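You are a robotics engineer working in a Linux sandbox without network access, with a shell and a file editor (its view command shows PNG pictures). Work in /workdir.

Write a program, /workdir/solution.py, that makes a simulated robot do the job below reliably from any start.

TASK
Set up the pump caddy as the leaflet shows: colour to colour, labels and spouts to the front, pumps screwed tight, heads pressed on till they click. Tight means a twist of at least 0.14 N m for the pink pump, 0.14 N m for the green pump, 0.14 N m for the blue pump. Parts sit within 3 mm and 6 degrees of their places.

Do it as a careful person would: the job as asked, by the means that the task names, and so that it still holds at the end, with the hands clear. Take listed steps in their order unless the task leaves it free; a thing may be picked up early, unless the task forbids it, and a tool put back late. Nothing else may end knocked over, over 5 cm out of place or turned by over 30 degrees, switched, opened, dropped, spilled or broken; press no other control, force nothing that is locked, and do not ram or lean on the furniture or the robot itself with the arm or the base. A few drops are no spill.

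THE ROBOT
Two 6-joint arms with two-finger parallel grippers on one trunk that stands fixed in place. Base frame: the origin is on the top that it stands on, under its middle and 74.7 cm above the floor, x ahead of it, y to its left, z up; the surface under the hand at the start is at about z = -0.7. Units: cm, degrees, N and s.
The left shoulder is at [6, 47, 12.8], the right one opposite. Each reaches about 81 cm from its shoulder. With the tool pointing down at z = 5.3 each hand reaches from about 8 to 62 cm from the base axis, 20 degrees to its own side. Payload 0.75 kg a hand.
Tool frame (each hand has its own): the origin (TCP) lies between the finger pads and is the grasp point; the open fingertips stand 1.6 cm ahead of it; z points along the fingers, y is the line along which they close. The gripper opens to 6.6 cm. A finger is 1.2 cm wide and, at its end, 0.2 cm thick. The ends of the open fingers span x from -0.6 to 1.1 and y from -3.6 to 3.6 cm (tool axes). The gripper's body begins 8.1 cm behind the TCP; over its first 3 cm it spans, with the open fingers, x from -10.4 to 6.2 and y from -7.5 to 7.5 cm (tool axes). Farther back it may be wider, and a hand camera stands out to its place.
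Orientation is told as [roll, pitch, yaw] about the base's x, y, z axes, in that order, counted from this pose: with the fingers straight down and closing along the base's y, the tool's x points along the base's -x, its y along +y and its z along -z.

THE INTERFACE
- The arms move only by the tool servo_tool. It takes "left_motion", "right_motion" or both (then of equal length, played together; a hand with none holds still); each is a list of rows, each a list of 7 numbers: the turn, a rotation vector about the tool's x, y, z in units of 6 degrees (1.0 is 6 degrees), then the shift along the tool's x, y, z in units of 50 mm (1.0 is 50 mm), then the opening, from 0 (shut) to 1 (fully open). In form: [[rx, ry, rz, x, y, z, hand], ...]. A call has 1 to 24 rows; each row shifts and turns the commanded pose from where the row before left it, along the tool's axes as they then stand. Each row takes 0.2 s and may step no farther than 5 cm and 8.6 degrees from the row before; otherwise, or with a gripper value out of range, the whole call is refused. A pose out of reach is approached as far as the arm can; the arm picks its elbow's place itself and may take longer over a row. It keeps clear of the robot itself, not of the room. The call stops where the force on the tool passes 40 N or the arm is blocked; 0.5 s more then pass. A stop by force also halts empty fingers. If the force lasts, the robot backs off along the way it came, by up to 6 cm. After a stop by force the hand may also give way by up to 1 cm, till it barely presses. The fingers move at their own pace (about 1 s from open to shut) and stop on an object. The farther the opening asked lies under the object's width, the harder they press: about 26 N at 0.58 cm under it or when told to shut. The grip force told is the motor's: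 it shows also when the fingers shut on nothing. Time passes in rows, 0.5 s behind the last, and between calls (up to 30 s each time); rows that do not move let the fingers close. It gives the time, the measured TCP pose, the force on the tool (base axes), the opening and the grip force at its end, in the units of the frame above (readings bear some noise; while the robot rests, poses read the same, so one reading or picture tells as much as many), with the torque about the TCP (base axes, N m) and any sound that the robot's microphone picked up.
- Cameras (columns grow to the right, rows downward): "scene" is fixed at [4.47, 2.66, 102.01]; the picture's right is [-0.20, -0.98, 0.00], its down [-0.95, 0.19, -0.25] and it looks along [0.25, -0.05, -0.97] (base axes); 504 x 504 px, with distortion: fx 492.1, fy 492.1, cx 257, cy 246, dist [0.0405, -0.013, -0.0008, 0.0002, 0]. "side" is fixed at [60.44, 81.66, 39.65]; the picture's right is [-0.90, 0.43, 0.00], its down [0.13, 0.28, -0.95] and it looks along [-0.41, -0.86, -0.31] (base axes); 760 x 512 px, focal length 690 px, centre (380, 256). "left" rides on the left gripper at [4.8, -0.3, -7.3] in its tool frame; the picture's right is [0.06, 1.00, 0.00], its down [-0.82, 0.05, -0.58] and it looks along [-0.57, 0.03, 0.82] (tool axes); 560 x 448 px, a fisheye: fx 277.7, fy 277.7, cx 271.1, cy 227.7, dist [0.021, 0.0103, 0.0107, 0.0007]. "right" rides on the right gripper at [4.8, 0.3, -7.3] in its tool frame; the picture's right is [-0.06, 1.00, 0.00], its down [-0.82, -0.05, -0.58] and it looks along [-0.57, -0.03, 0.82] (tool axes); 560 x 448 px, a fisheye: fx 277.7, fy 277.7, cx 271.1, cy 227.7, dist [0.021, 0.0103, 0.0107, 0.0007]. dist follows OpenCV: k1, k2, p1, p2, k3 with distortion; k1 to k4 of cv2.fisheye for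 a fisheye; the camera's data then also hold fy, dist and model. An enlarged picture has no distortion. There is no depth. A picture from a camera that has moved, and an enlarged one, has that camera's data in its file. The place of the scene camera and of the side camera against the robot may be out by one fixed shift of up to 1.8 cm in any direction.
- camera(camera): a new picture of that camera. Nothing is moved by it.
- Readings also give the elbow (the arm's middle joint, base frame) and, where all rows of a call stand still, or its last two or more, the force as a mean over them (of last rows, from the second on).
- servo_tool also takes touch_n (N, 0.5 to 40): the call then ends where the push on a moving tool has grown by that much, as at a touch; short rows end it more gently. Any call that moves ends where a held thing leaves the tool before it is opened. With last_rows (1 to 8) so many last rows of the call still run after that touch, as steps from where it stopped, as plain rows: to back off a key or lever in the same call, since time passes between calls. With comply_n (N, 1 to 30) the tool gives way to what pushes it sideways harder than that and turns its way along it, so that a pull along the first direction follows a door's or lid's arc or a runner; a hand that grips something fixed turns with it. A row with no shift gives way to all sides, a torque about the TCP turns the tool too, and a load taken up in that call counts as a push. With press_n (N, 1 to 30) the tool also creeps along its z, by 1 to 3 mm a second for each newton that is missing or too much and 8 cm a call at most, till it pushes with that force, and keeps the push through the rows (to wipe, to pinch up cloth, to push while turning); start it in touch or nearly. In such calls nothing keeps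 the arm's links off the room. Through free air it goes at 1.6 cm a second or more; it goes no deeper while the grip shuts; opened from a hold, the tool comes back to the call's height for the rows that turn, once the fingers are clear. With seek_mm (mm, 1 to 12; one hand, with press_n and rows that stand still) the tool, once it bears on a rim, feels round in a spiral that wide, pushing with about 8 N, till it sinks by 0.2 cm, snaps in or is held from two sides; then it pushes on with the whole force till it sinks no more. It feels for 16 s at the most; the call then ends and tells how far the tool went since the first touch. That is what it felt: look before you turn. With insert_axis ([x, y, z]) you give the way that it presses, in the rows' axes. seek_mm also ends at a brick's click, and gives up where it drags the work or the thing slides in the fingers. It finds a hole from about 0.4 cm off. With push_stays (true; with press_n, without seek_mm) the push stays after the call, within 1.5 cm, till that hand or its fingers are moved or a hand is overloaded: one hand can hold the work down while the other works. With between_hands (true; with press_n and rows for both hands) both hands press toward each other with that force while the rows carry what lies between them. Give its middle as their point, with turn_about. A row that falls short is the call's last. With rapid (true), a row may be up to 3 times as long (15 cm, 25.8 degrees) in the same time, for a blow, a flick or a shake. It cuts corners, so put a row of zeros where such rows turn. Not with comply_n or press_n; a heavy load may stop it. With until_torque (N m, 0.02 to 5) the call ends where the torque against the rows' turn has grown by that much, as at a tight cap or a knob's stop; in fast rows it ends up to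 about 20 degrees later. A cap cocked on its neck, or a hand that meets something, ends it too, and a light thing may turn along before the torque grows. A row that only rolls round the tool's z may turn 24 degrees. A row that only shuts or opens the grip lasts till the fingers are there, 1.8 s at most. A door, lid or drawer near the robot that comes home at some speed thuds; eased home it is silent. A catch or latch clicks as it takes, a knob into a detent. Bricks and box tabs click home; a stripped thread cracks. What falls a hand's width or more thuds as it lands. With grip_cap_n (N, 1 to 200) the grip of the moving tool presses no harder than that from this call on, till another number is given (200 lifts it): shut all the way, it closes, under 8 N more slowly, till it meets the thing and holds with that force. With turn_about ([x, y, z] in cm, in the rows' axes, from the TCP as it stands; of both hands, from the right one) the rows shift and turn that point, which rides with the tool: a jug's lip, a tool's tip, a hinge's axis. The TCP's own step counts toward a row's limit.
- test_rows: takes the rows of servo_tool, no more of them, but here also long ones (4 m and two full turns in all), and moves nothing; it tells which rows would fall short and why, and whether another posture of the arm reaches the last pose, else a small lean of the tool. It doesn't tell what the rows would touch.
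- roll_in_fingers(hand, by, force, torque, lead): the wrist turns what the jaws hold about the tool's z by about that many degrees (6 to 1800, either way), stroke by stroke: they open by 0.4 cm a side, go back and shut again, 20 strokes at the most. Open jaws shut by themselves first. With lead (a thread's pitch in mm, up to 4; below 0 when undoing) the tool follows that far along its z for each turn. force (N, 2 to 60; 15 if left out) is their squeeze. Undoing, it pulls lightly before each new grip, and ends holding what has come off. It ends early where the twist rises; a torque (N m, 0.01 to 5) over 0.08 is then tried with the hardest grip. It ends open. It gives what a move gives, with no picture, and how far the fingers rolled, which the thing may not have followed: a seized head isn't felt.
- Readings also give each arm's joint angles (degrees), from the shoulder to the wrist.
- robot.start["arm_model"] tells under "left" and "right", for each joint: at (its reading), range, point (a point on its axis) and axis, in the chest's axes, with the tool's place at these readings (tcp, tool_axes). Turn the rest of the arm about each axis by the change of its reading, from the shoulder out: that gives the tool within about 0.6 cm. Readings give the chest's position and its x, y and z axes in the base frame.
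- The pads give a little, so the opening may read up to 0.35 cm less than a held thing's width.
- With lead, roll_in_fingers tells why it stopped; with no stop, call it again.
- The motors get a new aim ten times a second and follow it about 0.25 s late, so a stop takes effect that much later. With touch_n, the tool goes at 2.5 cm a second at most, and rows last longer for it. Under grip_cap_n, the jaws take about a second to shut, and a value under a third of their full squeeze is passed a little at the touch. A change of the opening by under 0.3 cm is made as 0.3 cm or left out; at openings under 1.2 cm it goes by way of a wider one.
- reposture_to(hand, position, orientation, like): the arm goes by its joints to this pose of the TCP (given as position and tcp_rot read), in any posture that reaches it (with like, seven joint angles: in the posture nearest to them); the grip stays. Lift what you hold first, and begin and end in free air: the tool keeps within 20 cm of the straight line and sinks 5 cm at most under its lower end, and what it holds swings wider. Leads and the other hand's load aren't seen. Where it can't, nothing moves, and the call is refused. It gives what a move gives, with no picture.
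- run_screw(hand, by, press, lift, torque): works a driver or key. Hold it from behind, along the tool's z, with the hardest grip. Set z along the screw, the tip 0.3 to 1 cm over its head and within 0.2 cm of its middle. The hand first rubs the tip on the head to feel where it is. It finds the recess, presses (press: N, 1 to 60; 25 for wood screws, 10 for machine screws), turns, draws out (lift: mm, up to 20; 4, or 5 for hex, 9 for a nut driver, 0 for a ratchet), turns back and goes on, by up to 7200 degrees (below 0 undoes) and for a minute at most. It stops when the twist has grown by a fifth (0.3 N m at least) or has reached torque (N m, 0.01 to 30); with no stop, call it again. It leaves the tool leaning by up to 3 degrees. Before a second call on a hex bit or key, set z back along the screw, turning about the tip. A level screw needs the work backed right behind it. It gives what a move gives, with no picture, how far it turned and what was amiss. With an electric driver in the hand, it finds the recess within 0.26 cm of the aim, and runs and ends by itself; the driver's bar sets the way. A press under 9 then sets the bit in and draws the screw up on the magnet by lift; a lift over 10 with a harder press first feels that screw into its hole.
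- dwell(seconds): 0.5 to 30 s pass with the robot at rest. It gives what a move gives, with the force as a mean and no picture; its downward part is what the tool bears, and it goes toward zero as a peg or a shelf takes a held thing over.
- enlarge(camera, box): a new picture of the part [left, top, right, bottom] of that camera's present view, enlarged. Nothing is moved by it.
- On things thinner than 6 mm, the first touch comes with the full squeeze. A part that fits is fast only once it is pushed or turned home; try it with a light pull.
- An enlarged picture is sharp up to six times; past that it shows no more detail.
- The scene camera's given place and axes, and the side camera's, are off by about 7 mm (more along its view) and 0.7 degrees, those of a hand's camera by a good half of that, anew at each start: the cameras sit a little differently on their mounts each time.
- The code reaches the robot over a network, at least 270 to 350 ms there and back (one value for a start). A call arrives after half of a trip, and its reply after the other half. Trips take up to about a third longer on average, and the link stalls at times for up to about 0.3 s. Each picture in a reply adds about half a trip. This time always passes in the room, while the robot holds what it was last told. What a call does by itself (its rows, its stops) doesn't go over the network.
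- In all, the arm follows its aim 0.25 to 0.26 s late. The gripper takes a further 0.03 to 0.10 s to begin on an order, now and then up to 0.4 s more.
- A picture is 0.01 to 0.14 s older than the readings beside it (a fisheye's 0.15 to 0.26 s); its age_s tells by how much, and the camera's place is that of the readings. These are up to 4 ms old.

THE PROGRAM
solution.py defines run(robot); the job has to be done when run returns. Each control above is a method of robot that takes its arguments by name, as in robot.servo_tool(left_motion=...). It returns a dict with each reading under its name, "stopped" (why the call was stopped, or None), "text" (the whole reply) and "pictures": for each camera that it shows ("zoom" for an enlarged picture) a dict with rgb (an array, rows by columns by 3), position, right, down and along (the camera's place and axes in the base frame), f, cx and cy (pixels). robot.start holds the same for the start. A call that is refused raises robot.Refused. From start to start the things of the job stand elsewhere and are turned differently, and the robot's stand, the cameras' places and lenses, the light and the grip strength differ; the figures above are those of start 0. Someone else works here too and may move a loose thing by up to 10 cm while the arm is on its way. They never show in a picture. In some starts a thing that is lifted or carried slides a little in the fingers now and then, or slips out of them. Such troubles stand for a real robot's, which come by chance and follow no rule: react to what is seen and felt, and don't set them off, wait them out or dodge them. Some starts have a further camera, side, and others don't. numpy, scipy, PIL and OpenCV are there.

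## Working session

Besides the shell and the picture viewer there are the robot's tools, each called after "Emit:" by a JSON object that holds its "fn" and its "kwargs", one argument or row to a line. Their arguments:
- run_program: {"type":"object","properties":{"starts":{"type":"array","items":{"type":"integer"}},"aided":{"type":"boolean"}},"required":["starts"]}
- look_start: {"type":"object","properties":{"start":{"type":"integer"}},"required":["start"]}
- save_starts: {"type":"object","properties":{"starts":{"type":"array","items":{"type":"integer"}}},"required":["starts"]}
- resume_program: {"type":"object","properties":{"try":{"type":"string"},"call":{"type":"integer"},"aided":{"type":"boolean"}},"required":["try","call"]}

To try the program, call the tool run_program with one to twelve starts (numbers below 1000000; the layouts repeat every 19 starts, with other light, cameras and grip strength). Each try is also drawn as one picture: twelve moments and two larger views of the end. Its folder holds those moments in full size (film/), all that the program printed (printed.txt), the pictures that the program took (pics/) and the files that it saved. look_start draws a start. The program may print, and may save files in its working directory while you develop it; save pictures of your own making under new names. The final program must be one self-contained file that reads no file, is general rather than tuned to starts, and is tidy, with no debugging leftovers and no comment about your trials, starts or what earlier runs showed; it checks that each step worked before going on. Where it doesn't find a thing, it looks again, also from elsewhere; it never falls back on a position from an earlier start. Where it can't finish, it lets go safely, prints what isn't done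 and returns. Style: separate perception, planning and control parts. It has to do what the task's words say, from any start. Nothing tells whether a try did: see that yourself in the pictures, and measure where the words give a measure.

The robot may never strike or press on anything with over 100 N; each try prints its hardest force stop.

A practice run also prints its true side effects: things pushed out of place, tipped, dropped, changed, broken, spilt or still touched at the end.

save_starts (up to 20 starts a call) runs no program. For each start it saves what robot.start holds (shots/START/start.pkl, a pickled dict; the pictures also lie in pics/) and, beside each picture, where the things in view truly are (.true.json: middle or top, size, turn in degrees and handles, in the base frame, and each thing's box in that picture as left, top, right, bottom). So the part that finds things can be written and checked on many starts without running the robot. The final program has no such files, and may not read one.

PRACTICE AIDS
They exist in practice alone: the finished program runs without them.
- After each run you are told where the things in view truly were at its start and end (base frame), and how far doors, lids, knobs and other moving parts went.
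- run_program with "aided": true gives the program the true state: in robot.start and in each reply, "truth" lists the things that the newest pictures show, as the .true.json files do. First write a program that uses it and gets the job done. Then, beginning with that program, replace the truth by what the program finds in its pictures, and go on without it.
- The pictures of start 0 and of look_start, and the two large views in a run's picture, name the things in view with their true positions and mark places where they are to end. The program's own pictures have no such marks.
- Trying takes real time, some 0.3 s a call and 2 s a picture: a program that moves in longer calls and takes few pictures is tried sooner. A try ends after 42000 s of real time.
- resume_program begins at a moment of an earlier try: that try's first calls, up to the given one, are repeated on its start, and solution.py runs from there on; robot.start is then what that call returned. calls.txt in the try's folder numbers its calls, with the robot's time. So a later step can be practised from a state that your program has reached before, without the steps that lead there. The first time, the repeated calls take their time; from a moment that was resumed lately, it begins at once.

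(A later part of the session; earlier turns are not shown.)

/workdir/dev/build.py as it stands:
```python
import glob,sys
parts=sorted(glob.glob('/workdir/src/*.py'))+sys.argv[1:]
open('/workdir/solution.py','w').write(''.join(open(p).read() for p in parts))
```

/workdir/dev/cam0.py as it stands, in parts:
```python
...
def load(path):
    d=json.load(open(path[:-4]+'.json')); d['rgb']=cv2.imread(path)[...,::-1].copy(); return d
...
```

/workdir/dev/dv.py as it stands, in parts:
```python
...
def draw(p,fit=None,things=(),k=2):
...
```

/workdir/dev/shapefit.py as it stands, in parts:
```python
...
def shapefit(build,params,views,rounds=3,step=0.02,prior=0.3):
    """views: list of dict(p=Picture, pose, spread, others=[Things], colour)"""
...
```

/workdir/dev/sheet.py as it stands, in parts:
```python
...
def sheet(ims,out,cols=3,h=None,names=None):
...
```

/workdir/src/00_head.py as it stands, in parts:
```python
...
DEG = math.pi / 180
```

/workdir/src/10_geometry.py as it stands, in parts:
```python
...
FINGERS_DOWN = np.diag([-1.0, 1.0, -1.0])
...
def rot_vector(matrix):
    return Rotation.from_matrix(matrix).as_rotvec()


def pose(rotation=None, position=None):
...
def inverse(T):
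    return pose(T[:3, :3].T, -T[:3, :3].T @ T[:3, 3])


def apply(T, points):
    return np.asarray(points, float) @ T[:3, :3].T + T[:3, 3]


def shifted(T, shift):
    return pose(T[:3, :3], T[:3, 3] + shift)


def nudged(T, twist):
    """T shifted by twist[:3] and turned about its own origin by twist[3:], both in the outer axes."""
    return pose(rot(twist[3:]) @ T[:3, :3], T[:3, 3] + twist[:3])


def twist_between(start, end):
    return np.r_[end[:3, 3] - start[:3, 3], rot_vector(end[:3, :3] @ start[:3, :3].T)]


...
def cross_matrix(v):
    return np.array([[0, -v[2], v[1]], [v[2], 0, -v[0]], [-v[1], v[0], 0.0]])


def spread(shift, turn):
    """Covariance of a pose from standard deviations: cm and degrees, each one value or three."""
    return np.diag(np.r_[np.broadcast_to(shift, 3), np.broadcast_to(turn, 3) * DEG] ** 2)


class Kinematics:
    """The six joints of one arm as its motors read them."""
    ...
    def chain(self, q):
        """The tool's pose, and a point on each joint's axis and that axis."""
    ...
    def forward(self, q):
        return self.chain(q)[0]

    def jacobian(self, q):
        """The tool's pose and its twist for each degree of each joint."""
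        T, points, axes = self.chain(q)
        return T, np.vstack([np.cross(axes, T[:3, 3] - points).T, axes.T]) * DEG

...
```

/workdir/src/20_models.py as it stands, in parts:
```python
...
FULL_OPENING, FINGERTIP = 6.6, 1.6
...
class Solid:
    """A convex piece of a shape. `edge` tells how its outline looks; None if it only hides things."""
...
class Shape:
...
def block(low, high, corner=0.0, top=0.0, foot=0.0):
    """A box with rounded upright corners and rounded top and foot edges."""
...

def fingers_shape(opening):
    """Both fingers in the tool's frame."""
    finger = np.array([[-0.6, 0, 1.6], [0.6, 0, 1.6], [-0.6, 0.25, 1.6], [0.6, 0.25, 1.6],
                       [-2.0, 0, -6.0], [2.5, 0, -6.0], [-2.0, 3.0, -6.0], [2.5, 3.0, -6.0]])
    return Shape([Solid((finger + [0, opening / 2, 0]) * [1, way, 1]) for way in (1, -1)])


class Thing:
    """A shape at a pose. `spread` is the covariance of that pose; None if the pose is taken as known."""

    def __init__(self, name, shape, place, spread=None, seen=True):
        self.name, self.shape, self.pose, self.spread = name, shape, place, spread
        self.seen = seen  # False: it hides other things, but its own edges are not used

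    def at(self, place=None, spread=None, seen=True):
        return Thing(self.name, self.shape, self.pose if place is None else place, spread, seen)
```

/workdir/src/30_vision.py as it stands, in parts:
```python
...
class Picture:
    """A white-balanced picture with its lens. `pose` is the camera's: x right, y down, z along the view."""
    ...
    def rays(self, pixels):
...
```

View /workdir/v/a.png

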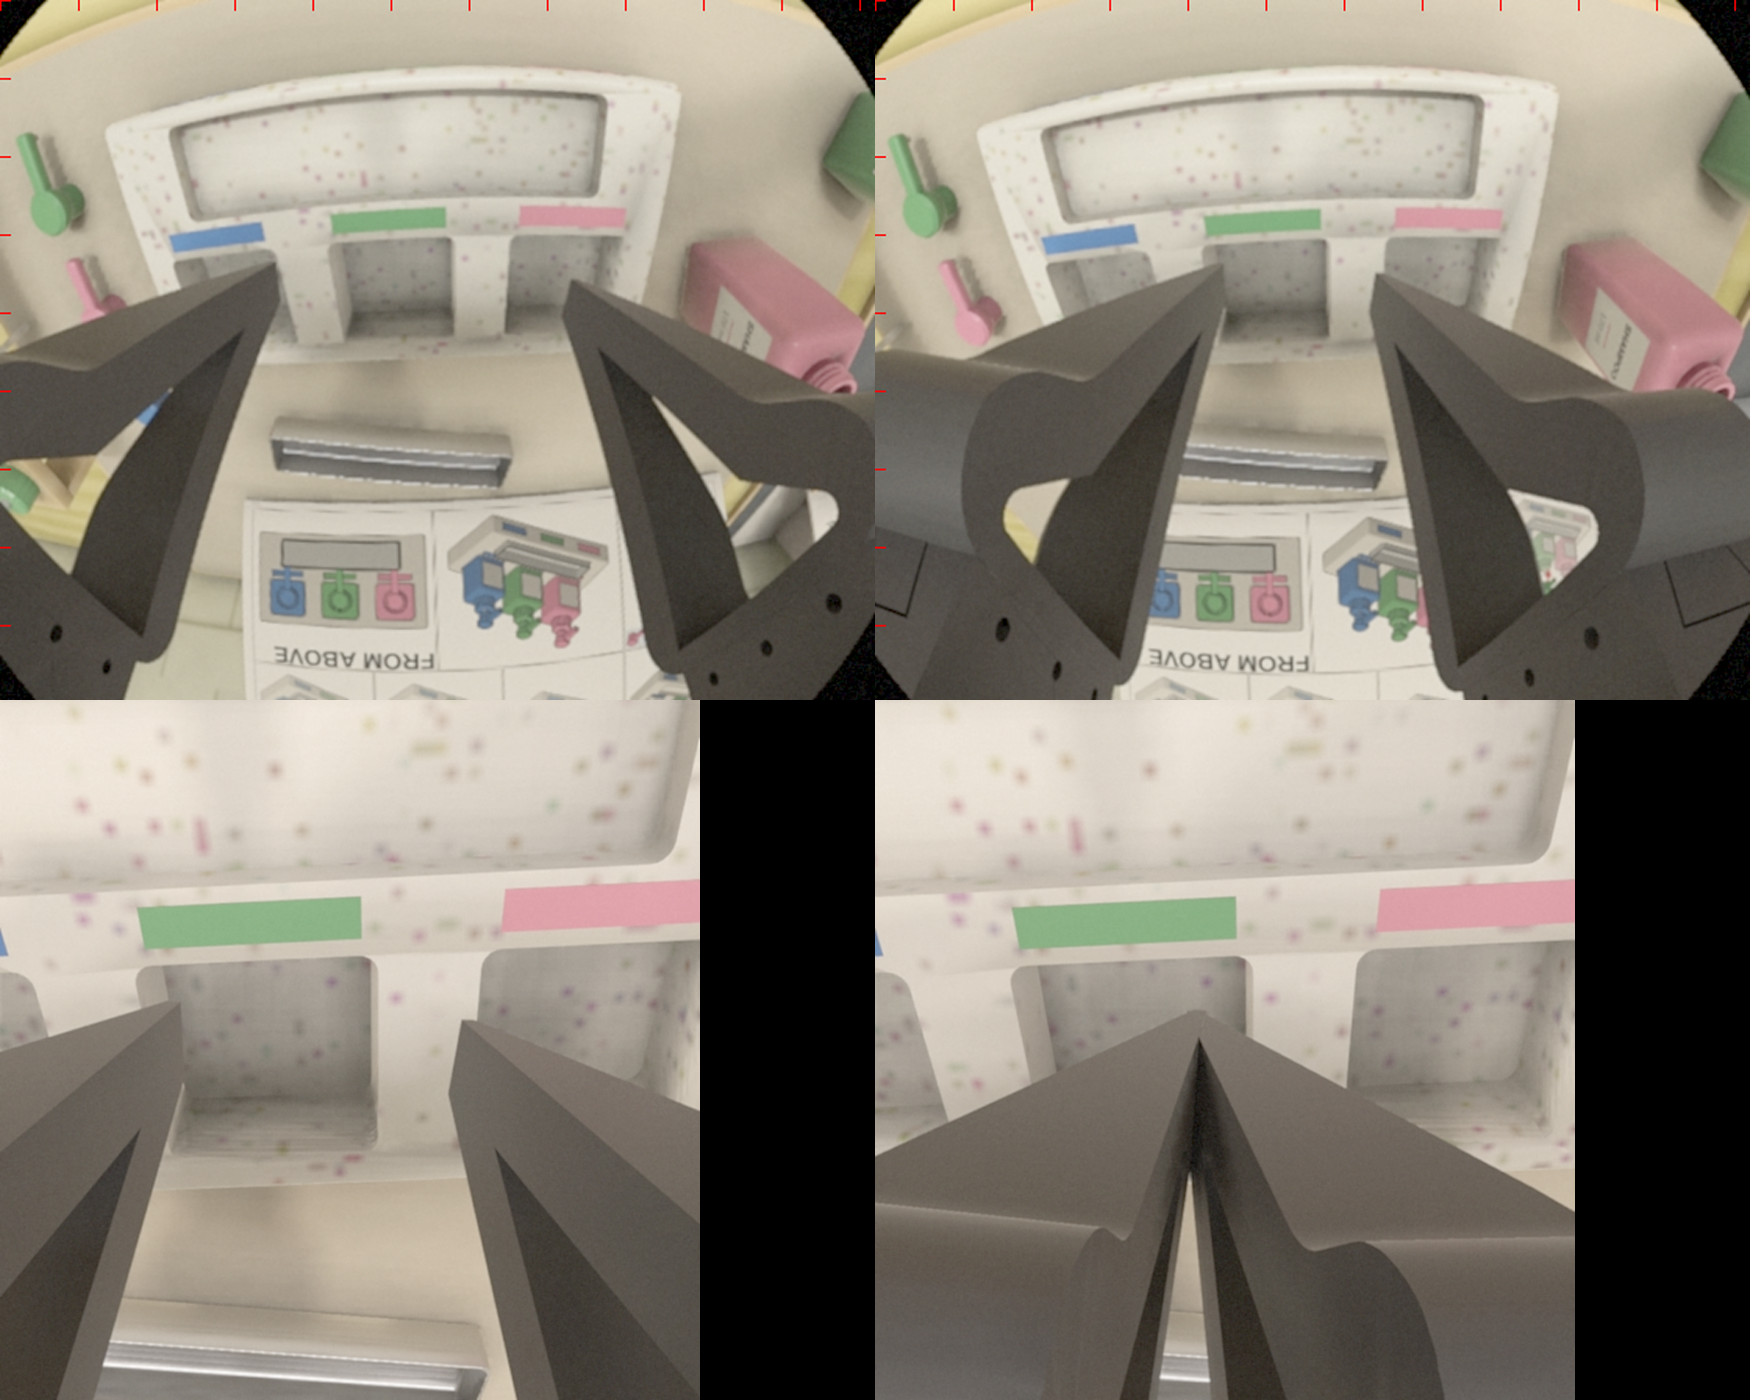

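```bash
cd /workdir; cat > dev/t6.py <<'EOF'
from shapefit import *
D=pickle.load(open('/workdir/dev/calib.pkl','rb'))
ERR={('005_start17','left'):[-0.19,-0.04,0.16,-0.25,-0.14,0.04],('005_start17','right'):[.04,.03,.2,-.15,-.33,0],('005_start36','left'):[-.19,-.14,.14,.05,-.28,.04],('005_start36','right'):[-.17,-.13,-.25,.11,.28,.01]}
views=[]
for (run,h),e in ERR.items():
    L=pickle.load(open(f'/workdir/runs/{run}/log.pkl','rb')); n0=0
    M=nudged(np.eye(4),np.array(e)*[1,1,1,DEG,DEG,DEG])@D[run,h][0]['M']
    for i,(n,k,o) in enumerate(L):
        if 'left_position' in o: last=o
        if n=='camera' and k['camera']==h and n0<12:
            p=Picture(o['pictures'][h]); p.pose=M; n0+=1
            views.append(dict(p=p,pose=np.eye(4),spread=spread([.03,.03,.3],[.1,.1,.4]),colour=last[h+'_width'],key=(run,h)))
p=views[0]['p']
def tri(a,b,wa,wb,s):
    ra,rb=p.rays(np.array(a)/1.5625),p.rays(np.array(b)/1.5625); oa=p.pose[:3,3]-Y*s*wa/2; ob=p.pose[:3,3]-Y*s*wb/2
    t=np.linalg.lstsq(np.c_[ra,-rb],ob-oa,rcond=None)[0]; return (oa+t[0]*ra+ob+t[1]*rb)/2
for name,a,b,s in [('A',(275,262),(1222-875,265),-1),('B',(279,297),(1225-875,305),-1),('A',(571,280),(1378-875,273),1),('B',(563,313),(1371-875,313),1),('notch',(85,370),(1083-875,380),-1),('notch',(765,402),(1525-875,403),1),('holetip',(245,330),(1200-875,335),-1),('holebase',(143,636),(1120-875,657),-1),('holebase',(680,650),(1459-875,665),1),('inner',(165,650),(1135-875,675),-1),('bulb',(815,400),(1590-875,398),1),('bulbin',(838,510),(1598-875,530),1)]:
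    print(name,tri(a,b,6.61,3.29,s))
pickle.dump(views,open('/tmp/fv.pkl','wb'))
EOF
cd dev; python3 t6.py
```

```text
A [ 0.75 -0.05  1.76]
B [-0.02  0.06  1.43]
A [ 0.64  0.17  1.94]
B [-0.21  0.09  1.72]
notch [ 1.92 -0.64 -3.84]
notch [ 2.07  0.50 -4.09]
holetip [ 0.06 -0.23 -0.04]
holebase [-1.80 -0.74 -5.49]
holebase [-1.79  0.78 -5.54]
inner [-2.50 -0.68 -5.52]
bulb [ 2.25  1.16 -4.24]
bulbin [ 1.83  0.79 -5.49]
```

```bash
cd /workdir; cat > dev/t7.py <<'EOF'
from shapefit import *
views=pickle.load(open('/tmp/fv.pkl','rb'))
def build(P,op):
    f=np.array([[x,y,1.6] for x in (P['xa'],P['xb']) for y in (P['yi'],P['yi']+P['t'])]+[[x,y,-3.0] for x in (P['Xa'],P['Xb']) for y in (P['Yi'],P['Yo'])])
    k=np.array([[x,y,-2.7] for x in (1.7,-1.8) for y in (0.3,2.5)]+[[x,y,z] for x in (2.6,-2.8) for y in (0.5,4.5) for z in (-3.9,-6.0)])
    return Shape([Solid((f+[0,op/2,0])*[1,w,1],'dark') for w in (1,-1)]+[Solid((k+[0,op/2,0])*[1,w,1]) for w in (1,-1)])
views=[v for v in views if v['colour']>1]
P=dict(xa=.7,xb=-.1,yi=0.0,t=.15,Xa=1.75,Xb=-1.65,Yi=.45,Yo=1.9)
for v in views:
    f=Fit(v['p'],[Thing('t',build(P,v['colour']),np.eye(4),v['spread'])],None,reaches=(12,8,4)); 
P=shapefit(build,P,views,rounds=6)
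for key in sorted(set(v['key'] for v in views)):
    t=np.array([twist_between(np.eye(4),v['last'])/[1,1,1,DEG,DEG,DEG] for v in views if v['key']==key]); print(key,t.mean(0),t.std(0))
sheet([draw(v['p'],v['fit'],v['fit'].things) for v in (views[0],views[2])],'/workdir/v/a.png',2,h=700)
EOF
cd dev; python3 t7.py
```

```text
round 0 median |res| 0.363 4390
round 1 median |res| 0.124 4744
round 2 median |res| 0.101 4787
round 3 median |res| 0.096 4809
round 4 median |res| 0.096 4833
round 5 median |res| 0.097 4861
xa=0.752(0.008), xb=-0.154(0.012), yi=0.012(0.005), t=0.244(0.016), Xa=1.666(0.020), Xb=-1.689(0.015), Yi=0.411(0.007), Yo=2.271(0.061)
('005_start17', 'left') [-0.00  0.01  0.21  0.00  0.01  0.29] [ 0.01  0.00  0.03  0.00  0.01  0.04]
('005_start17', 'right') [-0.01  0.01  0.13 -0.02  0.00  0.27] [ 0.01  0.00  0.03  0.00  0.01  0.05]
('005_start36', 'left') [ 0.00  0.01  0.15 -0.01  0.00  0.22] [ 0.00  0.00  0.03  0.00  0.01  0.04]
('005_start36', 'right') [ 0.01  0.02  0.23 -0.01 -0.01 -0.27] [ 0.00  0.00  0.01  0.01  0.00  0.02]
```

View /workdir/v/a.png

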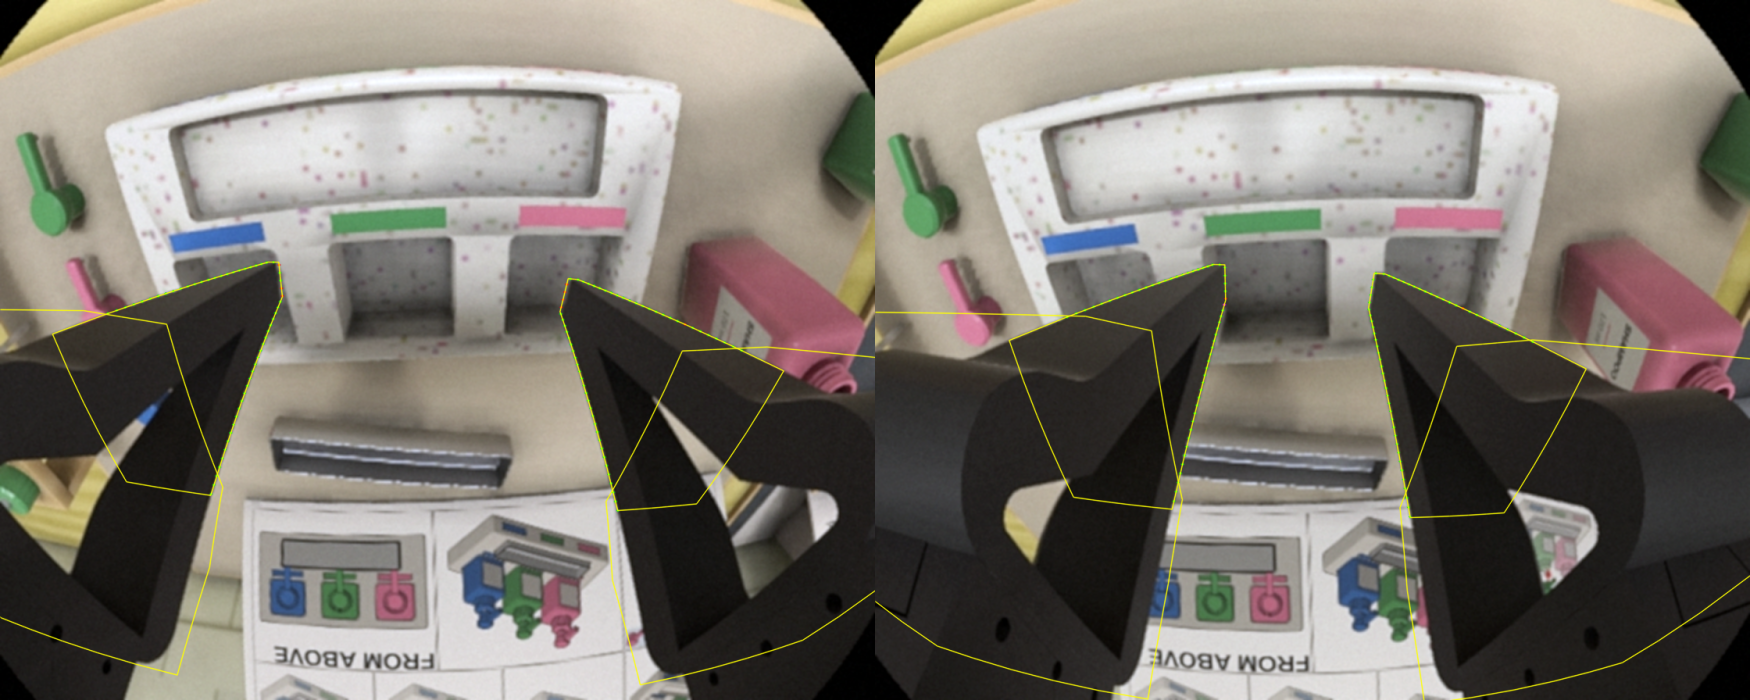

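```bash
cd /workdir
python3 - <<'EOF'
s=open('src/20_models.py').read()
a=s.index('def fingers_shape'); b=s.index('class Thing')
s=s[:a]+'''def box_corners(xs, ys, zs):
    return np.array(list(itertools.product(xs, ys, zs)), float)


# One finger in the tool's frame, with its pad at y = 0: a wedge on a wider knuckle.
FINGER_WEDGE = np.vstack([box_corners((-0.154, 0.752), (0.012, 0.256), (FINGERTIP,)),
                          box_corners((-1.689, 1.666), (0.411, 2.271), (-3.0,))])
FINGER_KNUCKLE = np.vstack([box_corners((-1.75, 1.65), (0.42, 2.3), (-3.0,)),
                            box_corners((-2.7, 2.4), (0.6, 4.0), (-4.3, -6.5))])


def fingers_shape(opening):
    """Both fingers in the tool's frame."""
    return Shape([Solid((piece + [0, opening / 2, 0]) * [1, way, 1], edge)
                  for piece, edge in ((FINGER_WEDGE, "dark"), (FINGER_KNUCKLE, None)) for way in (1, -1)])


'''+s[b:]
open('src/20_models.py','w').write(s)
EOF
cat > src/35_calib.py <<'EOF'


# ======================================================================================
# Perception: where a hand truly is
# ======================================================================================

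class Calibration:
    """Maps an arm's joint readings to its tool's true pose, learnt from what its camera sees.

    The unknowns are the joints' offsets, their sag under the arm's weight, the place of the robot's
    base in the world and the place of the camera on the hand.
    """

    OFFSETS, SAG, BASE, MOUNT = slice(0, 6), slice(6, 12), slice(12, 18), slice(18, 24)
    LEFT_OVER = spread(0.05, 0.15)  # what this model does not explain, at the tool
    PRIOR = np.r_[[1.5, 1.5, 1.5, 3, 3, 3], [0.01, 0.4, 0.5, 0.8, 0.8, 0.01],
                  [2.5, 2.5, 1.0], np.array([0.1, 0.1, 1.5]) * DEG, [0.3] * 3, [0.35 * DEG] * 3]

    def __init__(self, kinematics, base, mount):
        self.kinematics, self.first_base, self.first_mount = kinematics, base, mount
        self.values, self.covariance = np.zeros(24), np.diag(self.PRIOR ** 2)
        self.base, self.mount = base, mount
        self.sightings, self.mount_sightings = [], []

    def levers(self, q):
        """How far the hand's weight hangs out from each joint's axis, in half metres."""
        T, points, axes = self.kinematics.chain(q)
        return np.cross(axes, apply(T, [0, 0, -12]) - points)[:, 2] / -50

    def errors(self, q):
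        return self.values[self.OFFSETS] + self.values[self.SAG] * self.levers(q)

    def tool(self, q):
        return self.base @ self.kinematics.forward(q + self.errors(q))

    def solve(self, target, q):
        """Joint readings near q that put the tool at the target, and by how much they miss it."""
        target, miss = inverse(self.base) @ target, 0.0
        for _ in range(2):
            errors = self.errors(q)
            true, miss = self.kinematics.solve(target, q + errors)
            q = true - errors
        return q, miss

    def camera(self, q):
        """The camera's pose, its twist for each unknown, and the covariance of what is left over."""
        T, joints = self.kinematics.jacobian(q + self.errors(q))
        tool = self.base @ T
        camera = tool @ self.mount

        def carried(origin):
            return np.block([[np.eye(3), -cross_matrix(camera[:3, 3] - origin)], [np.zeros((3, 3)), np.eye(3)]])

        from_tool = carried(tool[:3, 3])
        joints = from_tool @ np.kron(np.eye(2), self.base[:3, :3]) @ joints
        J = np.hstack([joints, joints * self.levers(q), carried(self.base[:3, 3]), np.kron(np.eye(2), tool[:3, :3])])
        return camera, J, from_tool @ self.LEFT_OVER @ from_tool.T

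    def camera_spread(self, q):
        _, J, left_over = self.camera(q)
        return J @ self.covariance @ J.T + 2 * left_over

    def add_sighting(self, q, camera, covariance):
        self.sightings = self.sightings[-59:] + [(q, camera, covariance)]
        self.refit()

    def add_mount_sighting(self, mount, covariance):
        self.mount_sightings.append((mount, covariance))
        self.refit()

    def refit(self):
        for _ in range(3):
            weight = np.diag(self.PRIOR ** -2.0)
            pull = -weight @ self.values
            terms = [(np.eye(24)[self.MOUNT], twist_between(self.mount, mount), covariance)
                     for mount, covariance in self.mount_sightings]
            for q, seen, covariance in self.sightings:
                camera, J, left_over = self.camera(q)
                terms.append((J, twist_between(camera, seen), covariance + left_over))
            for J, miss, covariance in terms:
                surprise = miss @ np.linalg.solve(covariance + J @ self.covariance @ J.T, miss)
                w = np.linalg.inv(covariance) / max(1.0, surprise / 20)
                weight, pull = weight + J.T @ w @ J, pull + J.T @ w @ miss
            self.values = self.values + np.linalg.solve(weight, pull)
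            self.base = nudged(self.first_base, self.values[self.BASE])
            self.mount = nudged(self.first_mount, self.values[self.MOUNT])
        self.covariance = np.linalg.inv(weight)
EOF
cat > src/60_control.py <<'EOF'


# ======================================================================================
# Control
# ======================================================================================

class Trouble(Exception):
    """A step did not go as planned."""


class Friction:
    """Each joint stops short of its aim: by `centre` plus or minus `half`, as it was moving. Both are tracked."""

    def __init__(self):
        self.state = np.c_[np.zeros(6), [0.2, 0.95, 0.55, 0.17, 0.27, 0.2]]
        self.covariance = np.array([np.diag([0.3, 0.1 + 0.15 * half]) ** 2 for half in self.state[:, 1]])

    def lead(self, ways):
        return self.state[:, 0] + ways * self.state[:, 1]

    def learn(self, ways, lags, travel):
        self.covariance[:, 0, 0] += 0.06 ** 2 + min(0.01 * travel, 0.3) ** 2
        for joint in np.flatnonzero(ways):
            h, P = np.array([1, ways[joint]]), self.covariance[joint]
            gain = P @ h / (h @ P @ h + 0.07 ** 2)
            self.state[joint] += gain * np.clip(lags[joint] - h @ self.state[joint], -1, 1)
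            self.covariance[joint] = P - np.outer(gain, h @ P)
        self.state[:, 1] = np.clip(self.state[:, 1], 0.05, 1.8)


def told_tool(reply, side):
    turn = Rotation.from_euler("xyz", reply[side + "_tcp_rot"], degrees=True).as_matrix()
    return pose(turn @ FINGERS_DOWN, reply[side + "_position"])


class Arm:
    """One arm with its hand and camera. Poses are the tool's true ones, in the world."""

    def __init__(self, robot, side):
        self.robot, self.side = robot, side
        self.kinematics = Kinematics(robot.start, side)
        self.told_mount = inverse(self.kinematics.tool) @ Picture(robot.start["pictures"][side]).told
        self.calibration = Calibration(self.kinematics, np.eye(4), self.told_mount)
        self.friction = Friction()
        self.aim = self.kinematics.tool  # where the motors are told to put the tool, in the robot's base frame
        self.opening = FULL_OPENING
        self.correction = np.eye(4)  # from the calibrated pose to the one that the last picture showed
        self.held = None  # a Thing, posed in the tool's frame
        self.white = None
        self.read(robot.start)

    def read(self, reply):
        self.reply = reply
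        q = np.array(reply[self.side + "_joint angles"])[Kinematics.JOINTS]
        T, J = self.kinematics.jacobian(q)
        weight = np.r_[[1 / 0.015] * 3, [1 / (0.05 * DEG)] * 3]
        J, miss = J * weight[:, None], twist_between(T, told_tool(reply, self.side)) * weight
        self.q = q + np.linalg.solve(J.T @ J + np.eye(6) / 0.035 ** 2, J.T @ miss)
        self.width = reply[self.side + "_width"]

    @property
    def tool(self):
        return self.correction @ self.calibration.tool(self.q)

    def solve(self, target, q=None):
        return self.calibration.solve(inverse(self.correction) @ target, self.q if q is None else q)

    def send(self, aims, **options):
        """Plays joint aims, one a row. Gives why that was stopped, or None."""
        rows, last = [], self.aim
        for q in aims:
            end = self.kinematics.forward(q)
            twist = twist_between(last, end)
            parts = math.ceil(max(np.linalg.norm(twist[:3]) / 4.8, np.linalg.norm(twist[3:]) / (8.3 * DEG), 1e-6))
            for T in [nudged(last, twist * (k + 1) / parts) for k in range(parts)]:
                step = inverse(last) @ T
                rows.append((T, [*(rot_vector(step[:3, :3]) / (6 * DEG)), *(step[:3, 3] / 5),
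                                 self.opening / FULL_OPENING]))
                last = T
        for first in range(0, len(rows), 24):
            batch = rows[first:first + 24]
            motion = [[float(value) for value in row] for _, row in batch]
            self.read(self.robot.servo_tool(**{self.side + "_motion": motion}, **options))
            self.aim = batch[-1][0]
            if self.reply["stopped"]:
                self.aim = self.kinematics.forward(self.q)
                return self.reply["stopped"]
        return None

    def follow(self, path, free=True, relax=True, **options):
        """Leads the joints along a path, one place a row, each ahead by what its friction takes."""
        aims, ways, turned_at, start = [], np.zeros(6), self.q.copy(), self.q
        for q in path:
            moved = q - turned_at
            ways = np.where(abs(moved) > 0.05, np.sign(moved), ways)
            turned_at = np.where((abs(moved) > 0.05) | (moved * ways > 0), q, turned_at)
            aims.append(q + self.friction.lead(ways))
        last = aims[-1]
        aims += [last, last] + ([path[-1] + self.friction.lead(np.zeros(6))] if relax else [])
        stopped = self.send(aims, **options)
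        if free and not stopped:
            self.friction.learn(ways, last - self.q, abs(self.q - start).max())
        return stopped

    def settle(self, target, shift=0.04, turn=0.25 * DEG, tries=4):
        """Corrects the last small error. Gives the twist that is left."""
        q, _ = self.solve(target)
        for _ in range(tries):
            error = twist_between(self.tool, target)
            if np.linalg.norm(error[:3]) < shift and np.linalg.norm(error[3:]) < turn:
                break
            self.follow([q])
        return twist_between(self.tool, target)

    def picture(self):
        data = self.robot.camera(camera=self.side)["pictures"][self.side]
        picture = Picture(data, self.white)
        self.q = self.kinematics.solve(picture.told @ inverse(self.told_mount), self.q)[0]
        picture.pose = self.calibration.camera(self.q)[0]
        return picture
EOF
cat > dev/rec.py <<'EOF'

import pickle
class Rec:
    def __init__(s,robot): s.r=robot; s.start=robot.start; s.Refused=robot.Refused; s.log=[('start',{},dict(robot.start))]; s.truth={}; s.note(robot.start)
    def note(s,o):
        for t in o.get('truth') or []: s.truth[t['name']]=t
    def __getattr__(s,n):
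        def f(**k):
            o=getattr(s.r,n)(**k); s.log.append((n,k,dict(o))); s.note(o); return o
        return f
    def save(s): pickle.dump(s.log,open('log.pkl','wb'))
np.set_printoptions(precision=2,suppress=True,linewidth=190,floatmode='fixed',sign=' ')
def rpy2R(rpy): return Rotation.from_euler('xyz',rpy,degrees=True).as_matrix()@FINGERS_DOWN
def fmt(tw): return str(tw/np.r_[1,1,1,DEG,DEG,DEG])
EOF
cat > dev/exp_settle.py <<'EOF'
def run(robot):
    rb=Rec(robot); rng=np.random.default_rng(0)
    for side,sg in (('left',1),('right',-1)):
        arm=Arm(rb,side)
        def line(T,step):
            A=arm.tool; tw=twist_between(A,T); n=int(max(1,np.ceil(np.linalg.norm(tw[:3])/step),np.ceil(np.linalg.norm(tw[3:])/DEG/6))); q=arm.q; P=[]
            for i in range(n): q=arm.solve(nudged(A,tw*(i+1)/n),q)[0]; P.append(q)
            return P
        T0=pose(FINGERS_DOWN,[30,sg*8,16])
        arm.follow(line(shifted(T0,[0,sg*10,8]),2.5)); 
        for relax in (True,False):
            for i in range(9):
                s=[3,0.5,0.15][i%3]
                T=nudged(T0 if i%3==0 else arm.tool,rng.normal(0,s,6)*[1,1,0.4,DEG*2,DEG*2,DEG*2]); P=line(T,1.5); out=[]
                for k in range(3):
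                    arm.follow(P,relax=relax); P=P[-1:]; e=twist_between(arm.tool,T); out.append('%.2f,%.2f/%.2f'%(np.linalg.norm(e[:2]),abs(e[2]),np.linalg.norm(e[3:])/DEG))
                q=arm.q; arm.read(rb.dwell(seconds=1.5))
                print(side,relax,s,out,'qerr',P[0]-q,'creep',arm.q-q)
            print(arm.friction.state.T)
        arm.follow(line(shifted(T0,[0,sg*35,10]),2.5))
    rb.save()
EOF
python3 dev/build.py dev/rec.py dev/exp_settle.py
```

```text
(no output)
```

Emit:
{"fn": "run_program", "kwargs": {
  "starts": [2]
}}

```text
start 2: the program ran to its end; ended at 272 s after 148 calls; force stops 0; side effects: none; picture: runs/006_start2/film.png
truly, at the start (base frame, cm): pink shampoo bottle middle [49.3, 18.7, 6.0], turned 6.0 degrees; green conditioner bottle middle [20.2, 16.7, 6.0], turned 150.0 degrees; blue body wash bottle middle [41.4, 16.6, 6.0], turned 76.0 degrees; drip trough middle [42.8, -6.3, 1.7], turned -94.0 degrees; pink pump middle [23.5, -30.4, 6.9], turned -94.0 degrees; pink pump head middle [29.6, -22.9, 1.9], turned -94.0 degrees; green pump middle [37.5, -31.5, 6.9], turned -94.0 degrees; green pump head middle [22.6, -22.4, 1.9], turned -94.0 degrees; blue pump middle [30.5, -31.0, 6.9], turned -94.0 degrees; blue pump head middle [38.1, -21.4, 1.9], turned 134.0 degrees; pump caddy middle [28.4, -5.2, 2.5], turned -94.0 degrees; caddy work board middle [44.3, -6.4, 4.5], turned -94.0 degrees; caddy leaflet middle [61.6, -1.7, 14.0], turned -94.0 degrees; orange coupling middle [33.4, 36.2, 1.5], turned -102.0 degrees; blue pyjama shorts middle [27.6, -66.3, 3.1], its own corners (two of the hem, then the upper outer ends) [[26.2, -70.9, -0.1], [38.0, -71.2, 0.0], [40.2, -60.5, 0.3], [25.5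, -56.8, 0.1]], the middle of its top edge [35.4, -64.7, 0.0], 19% lying open; green coupling middle [24.0, 36.9, 1.5], turned -102.0 degrees
truly, at the end (base frame, cm): pink shampoo bottle middle [49.3, 18.7, 6.0], turned 6.0 degrees; green conditioner bottle middle [20.2, 16.7, 6.0], turned 150.0 degrees; blue body wash bottle middle [41.4, 16.6, 6.0], turned 76.0 degrees; drip trough middle [42.8, -6.3, 1.7], turned -94.0 degrees; pink pump middle [23.5, -30.4, 6.9], turned -94.0 degrees; pink pump head middle [29.6, -22.9, 1.9], turned -94.0 degrees; green pump middle [37.5, -31.5, 6.9], turned -94.0 degrees; green pump head middle [22.6, -22.4, 1.9], turned -94.0 degrees; blue pump middle [30.5, -31.0, 6.9], turned -94.0 degrees; blue pump head middle [38.1, -21.4, 1.9], turned 134.0 degrees; blue coupling middle [29.2, 42.6, 1.5], turned -102.0 degrees; orange coupling middle [33.4, 36.2, 1.5], turned -102.0 degrees; pink coupling middle [38.5, 41.9, 1.5], turned -102.0 degrees; green coupling middle [24.0, 36.9, 1.5], turned -102.0 degrees; inlet block middle [50.2, 38.8, 4.6], turned -94.0 degrees; dosing pump middle [50.6, 60.8, 6.2], turned -94.0 degrees
06,0.10/0.31', '0.10,0.01/0.34', '0.06,0.02/0.32'] qerr [-0.07  0.06 -0.13  0.02  0.22  0.19] creep [ 0.00  0.00  0.00  0.00  0.00  0.00]
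right True 0.5 ['0.22,0.09/0.31', '0.13,0.03/0.28', '0.03,0.03/0.17'] qerr [-0.08 -0.09  0.08  0.09 -0.14 -0.06] creep [ 0.00  0.00  0.00  0.00  0.00  0.00]
right True 0.15 ['0.07,0.04/0.18', '0.08,0.05/0.15', '0.09,0.13/0.31'] qerr [-0.06  0.01 -0.24 -0.12  0.30  0.21] creep [ 0.00  0.00  0.00  0.00  0.00  0.00]
right True 3 ['0.05,0.15/0.11', '0.02,0.06/0.12', '0.05,0.10/0.21'] qerr [-0.01 -0.14  0.02 -0.11 -0.01 -0.13] creep [ 0.02 -0.02 -0.00 -0.02 -0.19  0.01]
right True 0.5 ['0.11,0.16/0.04', '0.10,0.01/0.05', '0.16,0.15/0.25'] qerr [-0.18  0.03  0.23  0.04 -0.03 -0.14] creep [ 0.00  0.00  0.00  0.00  0.00  0.00]
right True 0.15 ['0.12,0.05/0.30', '0.03,0.04/0.32', '0.04,0.02/0.18'] qerr [ 0.06  0.06 -0.12 -0.03  0.15 -0.09] creep [ 0.00  0.00  0.00  0.00  0.00  0.00]
[[-0.23 -0.78  0.11  0.54 -0.10 -0.28]
 [ 0.15  1.02  0.36  0.09  0.09  0.24]]
right False 3 ['0.06,0.09/0.39', '0.04,0.22/0.26', '0.04,0.07/0.19'] qerr [-0.05 -0.10  0.29  0.07 -0.23 -0.23] creep [-0.00  0.03 -0.03  0.00  0.01 -0.00]
right False 0.5 ['0.09,0.16/0.23', '0.03,0.02/0.26', '0.04,0.06/0.29'] qerr [ 0.04 -0.05 -0.03  0.01 -0.02 -0.23] creep [ 0.00  0.00  0.00  0.00  0.00  0.00]
right False 0.15 ['0.04,0.07/0.18', '0.04,0.11/0.18', '0.04,0.08/0.19'] qerr [ 0.03 -0.02 -0.13  0.05  0.08  0.20] creep [ 0.00  0.00  0.00  0.00  0.00  0.00]
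right False 3 ['0.04,0.10/0.43', '0.04,0.04/0.16', '0.04,0.08/0.19'] qerr [-0.04 -0.05  0.23  0.17 -0.21  0.03] creep [ 0.00  0.00  0.00  0.00  0.00  0.00]
right False 0.5 ['0.01,0.04/0.24', '0.06,0.03/0.20', '0.01,0.03/0.13'] qerr [ 0.02  0.05 -0.02 -0.06  0.01  0.14] creep [ 0.01 -0.00  0.00  0.00  0.00  0.00]
right False 0.15 ['0.05,0.06/0.18', '0.04,0.00/0.27', '0.04,0.00/0.19'] qerr [-0.05  0.02 -0.04  0.12  0.16 -0.12] creep [ 0.00  0.00  0.00  0.00  0.00  0.00]
right False 3 ['0.15,0.19/0.41', '0.02,0.12/0.32', '0.08,0.15/0.23'] qerr [ 0.01 -0.02 -0.26  0.00  0.07  0.05] creep [ 0.00  0.00  0.00  0.00  0.00  0.00]
right False 0.5 ['0.06,0.02/0.13', '0.06,0.07/0.10', '0.06,0.06/0.12'] qerr [-0.00 -0.03  0.16 -0.07 -0.05  0.00] creep [ 0.00  0.00  0.00  0.00  0.00  0.00]
right False 0.15 ['0.16,0.05/0.19', '0.17,0.21/0.48', '0.09,0.10/0.17'] qerr [-0.03  0.05 -0.26 -0.06  0.07  0.05] creep [ 0.00  0.00 -0.01  0.00 -0.00  0.00]
[[-0.25 -0.82 -0.32  0.40  0.00 -0.31]
 [ 0.15  1.02  0.38  0.11  0.13  0.21]]
```

```bash
cd /workdir; cat runs/006*/printed.txt
```

```text
left True 3 ['0.10,0.00/0.22', '0.03,0.02/0.27', '0.04,0.02/0.21'] qerr [ 0.06 -0.09  0.10 -0.21 -0.05  0.06] creep [ 0.00 -0.00  0.02 -0.01  0.03  0.00]
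left True 0.5 ['0.10,0.31/0.51', '0.03,0.03/0.11', '0.12,0.01/0.27'] qerr [ 0.01  0.06 -0.06 -0.04 -0.25  0.10] creep [ 0.01  0.00  0.01 -0.08 -0.18  0.01]
left True 0.15 ['0.13,0.19/0.10', '0.09,0.00/0.21', '0.16,0.25/0.43'] qerr [ 0.05  0.07  0.37  0.13 -0.04 -0.04] creep [ 0.00  0.00  0.00  0.00  0.00  0.00]
left True 3 ['0.12,0.04/0.30', '0.11,0.05/0.27', '0.07,0.18/0.27'] qerr [ 0.00 -0.08 -0.20 -0.20  0.28  0.14] creep [ 0.02  0.01  0.02 -0.03 -0.09 -0.02]
left True 0.5 ['0.08,0.06/0.17', '0.08,0.15/0.24', '0.11,0.02/0.15'] qerr [ 0.11 -0.06  0.13  0.08 -0.14  0.02] creep [ 0.00  0.00  0.00  0.00  0.00  0.00]
left True 0.15 ['0.03,0.00/0.13', '0.03,0.00/0.13', '0.02,0.02/0.48'] qerr [-0.07  0.01  0.00  0.16  0.03 -0.52] creep [ 0.00  0.00  0.00  0.00  0.00  0.00]
left True 3 ['0.02,0.04/0.39', '0.02,0.08/0.22', '0.12,0.07/0.37'] qerr [ 0.03  0.01  0.08  0.16 -0.37 -0.12] creep [ 0.01  0.00  0.02  0.00 -0.17  0.07]
left True 0.5 ['0.02,0.01/0.22', '0.05,0.02/0.28', '0.05,0.02/0.15'] qerr [-0.07  0.04 -0.01  0.02  0.02  0.08] creep [ 0.00  0.00  0.00  0.00  0.00  0.00]
left True 0.15 ['0.14,0.31/0.35', '0.04,0.09/0.31', '0.10,0.01/0.27'] qerr [-0.02  0.02 -0.07 -0.00 -0.20  0.10] creep [-0.02  0.01  0.00  0.06 -0.00 -0.00]
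[[-0.06 -0.14 -0.31 -0.07  0.10 -0.05]
 [ 0.14  1.08  0.50  0.09  0.10  0.13]]
left False 3 ['0.11,0.14/0.35', '0.06,0.06/0.16', '0.05,0.10/0.18'] qerr [-0.01  0.01  0.19 -0.06 -0.10  0.16] creep [-0.01  0.00 -0.00 -0.00 -0.00 -0.00]
left False 0.5 ['0.02,0.04/0.16', '0.11,0.11/0.26', '0.10,0.11/0.06'] qerr [-0.05  0.13 -0.41  0.02  0.21 -0.07] creep [ 0.00  0.00  0.00  0.00  0.00  0.00]
left False 0.15 ['0.04,0.15/0.28', '0.10,0.16/0.25', '0.04,0.07/0.11'] qerr [-0.03 -0.01  0.14  0.09 -0.08 -0.05] creep [ 0.00  0.00  0.00  0.00  0.00  0.00]
left False 3 ['0.17,0.01/0.23', '0.14,0.08/0.16', '0.04,0.06/0.12'] qerr [ 0.02 -0.16  0.13  0.00 -0.08 -0.03] creep [ 0.00  0.00  0.00  0.00  0.00  0.00]
left False 0.5 ['0.05,0.02/0.27', '0.04,0.02/0.19', '0.06,0.18/0.18'] qerr [-0.02  0.08  0.20 -0.13 -0.20  0.09] creep [-0.01  0.00 -0.00 -0.00 -0.00 -0.00]
left False 0.15 ['0.21,0.03/0.13', '0.08,0.09/0.14', '0.02,0.08/0.38'] qerr [ 0.01  0.02 -0.20  0.05  0.24 -0.38] creep [ 0.00  0.00  0.00  0.00  0.00  0.00]
left False 3 ['0.11,0.26/0.36', '0.08,0.18/0.10', '0.09,0.04/0.22'] qerr [ 0.13 -0.01  0.08 -0.09  0.08  0.01] creep [-0.00 -0.01 -0.00  0.00  0.00  0.00]
left False 0.5 ['0.04,0.09/0.44', '0.07,0.06/0.28', '0.05,0.08/0.19'] qerr [-0.02 -0.01 -0.14  0.17  0.24 -0.10] creep [ 0.00  0.00  0.00  0.00  0.00  0.00]
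left False 0.15 ['0.11,0.03/0.46', '0.07,0.04/0.38', '0.11,0.03/0.30'] qerr [-0.04 -0.06  0.02  0.12  0.29 -0.20] creep [ 0.00  0.00  0.00  0.00  0.00  0.00]
[[ 0.05  0.07 -0.46 -0.12 -0.28 -0.02]
 [ 0.13  1.09  0.49  0.08  0.12  0.13]]
right True 3 ['0.21,0.19/0.21', '0.11,0.41/0.58', '0.11,0.10/0.28'] qerr [ 0.00  0.06  0.12  0.17 -0.40 -0.02] creep [ 0.00  0.00  0.00  0.00  0.00  0.00]
right True 0.5 ['0.12,0.07/0.20', '0.04,0.04/0.24', '0.06,0.12/0.16'] qerr [ 0.00 -0.02  0.27  0.04 -0.18  0.14] creep [ 0.00  0.00  0.00  0.00  0.00  0.00]
right True 0.15 ['0.08,0.01/0.20', '0.06,0.05/0.23', '0.08,0.11/0.28'] qerr [ 0.00 -0.17  0.03 -0.24  0.01 -0.01] creep [ 0.00  0.00  0.00  0.00  0.00  0.00]
right True 3 ['0.06,0.10/0.31', '0.10,0.01/0.34', '0.06,0.02/0.32'] qerr [-0.07  0.06 -0.13  0.02  0.22  0.19] creep [ 0.00  0.00  0.00  0.00  0.00  0.00]
right True 0.5 ['0.22,0.09/0.31', '0.13,0.03/0.28', '0.03,0.03/0.17'] qerr [-0.08 -0.09  0.08  0.09 -0.14 -0.06] creep [ 0.00  0.00  0.00  0.00  0.00  0.00]
right True 0.15 ['0.07,0.04/0.18', '0.08,0.05/0.15', '0.09,0.13/0.31'] qerr [-0.06  0.01 -0.24 -0.12  0.30  0.21] creep [ 0.00  0.00  0.00  0.00  0.00  0.00]
right True 3 ['0.05,0.15/0.11', '0.02,0.06/0.12', '0.05,0.10/0.21'] qerr [-0.01 -0.14  0.02 -0.11 -0.01 -0.13] creep [ 0.02 -0.02 -0.00 -0.02 -0.19  0.01]
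right True 0.5 ['0.11,0.16/0.04', '0.10,0.01/0.05', '0.16,0.15/0.25'] qerr [-0.18  0.03  0.23  0.04 -0.03 -0.14] creep [ 0.00  0.00  0.00  0.00  0.00  0.00]
right True 0.15 ['0.12,0.05/0.30', '0.03,0.04/0.32', '0.04,0.02/0.18'] qerr [ 0.06  0.06 -0.12 -0.03  0.15 -0.09] creep [ 0.00  0.00  0.00  0.00  0.00  0.00]
[[-0.23 -0.78  0.11  0.54 -0.10 -0.28]
 [ 0.15  1.02  0.36  0.09  0.09  0.24]]
right False 3 ['0.06,0.09/0.39', '0.04,0.22/0.26', '0.04,0.07/0.19'] qerr [-0.05 -0.10  0.29  0.07 -0.23 -0.23] creep [-0.00  0.03 -0.03  0.00  0.01 -0.00]
right False 0.5 ['0.09,0.16/0.23', '0.03,0.02/0.26', '0.04,0.06/0.29'] qerr [ 0.04 -0.05 -0.03  0.01 -0.02 -0.23] creep [ 0.00  0.00  0.00  0.00  0.00  0.00]
right False 0.15 ['0.04,0.07/0.18', '0.04,0.11/0.18', '0.04,0.08/0.19'] qerr [ 0.03 -0.02 -0.13  0.05  0.08  0.20] creep [ 0.00  0.00  0.00  0.00  0.00  0.00]
right False 3 ['0.04,0.10/0.43', '0.04,0.04/0.16', '0.04,0.08/0.19'] qerr [-0.04 -0.05  0.23  0.17 -0.21  0.03] creep [ 0.00  0.00  0.00  0.00  0.00  0.00]
right False 0.5 ['0.01,0.04/0.24', '0.06,0.03/0.20', '0.01,0.03/0.13'] qerr [ 0.02  0.05 -0.02 -0.06  0.01  0.14] creep [ 0.01 -0.00  0.00  0.00  0.00  0.00]
right False 0.15 ['0.05,0.06/0.18', '0.04,0.00/0.27', '0.04,0.00/0.19'] qerr [-0.05  0.02 -0.04  0.12  0.16 -0.12] creep [ 0.00  0.00  0.00  0.00  0.00  0.00]
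right False 3 ['0.15,0.19/0.41', '0.02,0.12/0.32', '0.08,0.15/0.23'] qerr [ 0.01 -0.02 -0.26  0.00  0.07  0.05] creep [ 0.00  0.00  0.00  0.00  0.00  0.00]
right False 0.5 ['0.06,0.02/0.13', '0.06,0.07/0.10', '0.06,0.06/0.12'] qerr [-0.00 -0.03  0.16 -0.07 -0.05  0.00] creep [ 0.00  0.00  0.00  0.00  0.00  0.00]
right False 0.15 ['0.16,0.05/0.19', '0.17,0.21/0.48', '0.09,0.10/0.17'] qerr [-0.03  0.05 -0.26 -0.06  0.07  0.05] creep [ 0.00  0.00 -0.01  0.00 -0.00  0.00]
[[-0.25 -0.82 -0.32  0.40  0.00 -0.31]
 [ 0.15  1.02  0.38  0.11  0.13  0.21]]
```

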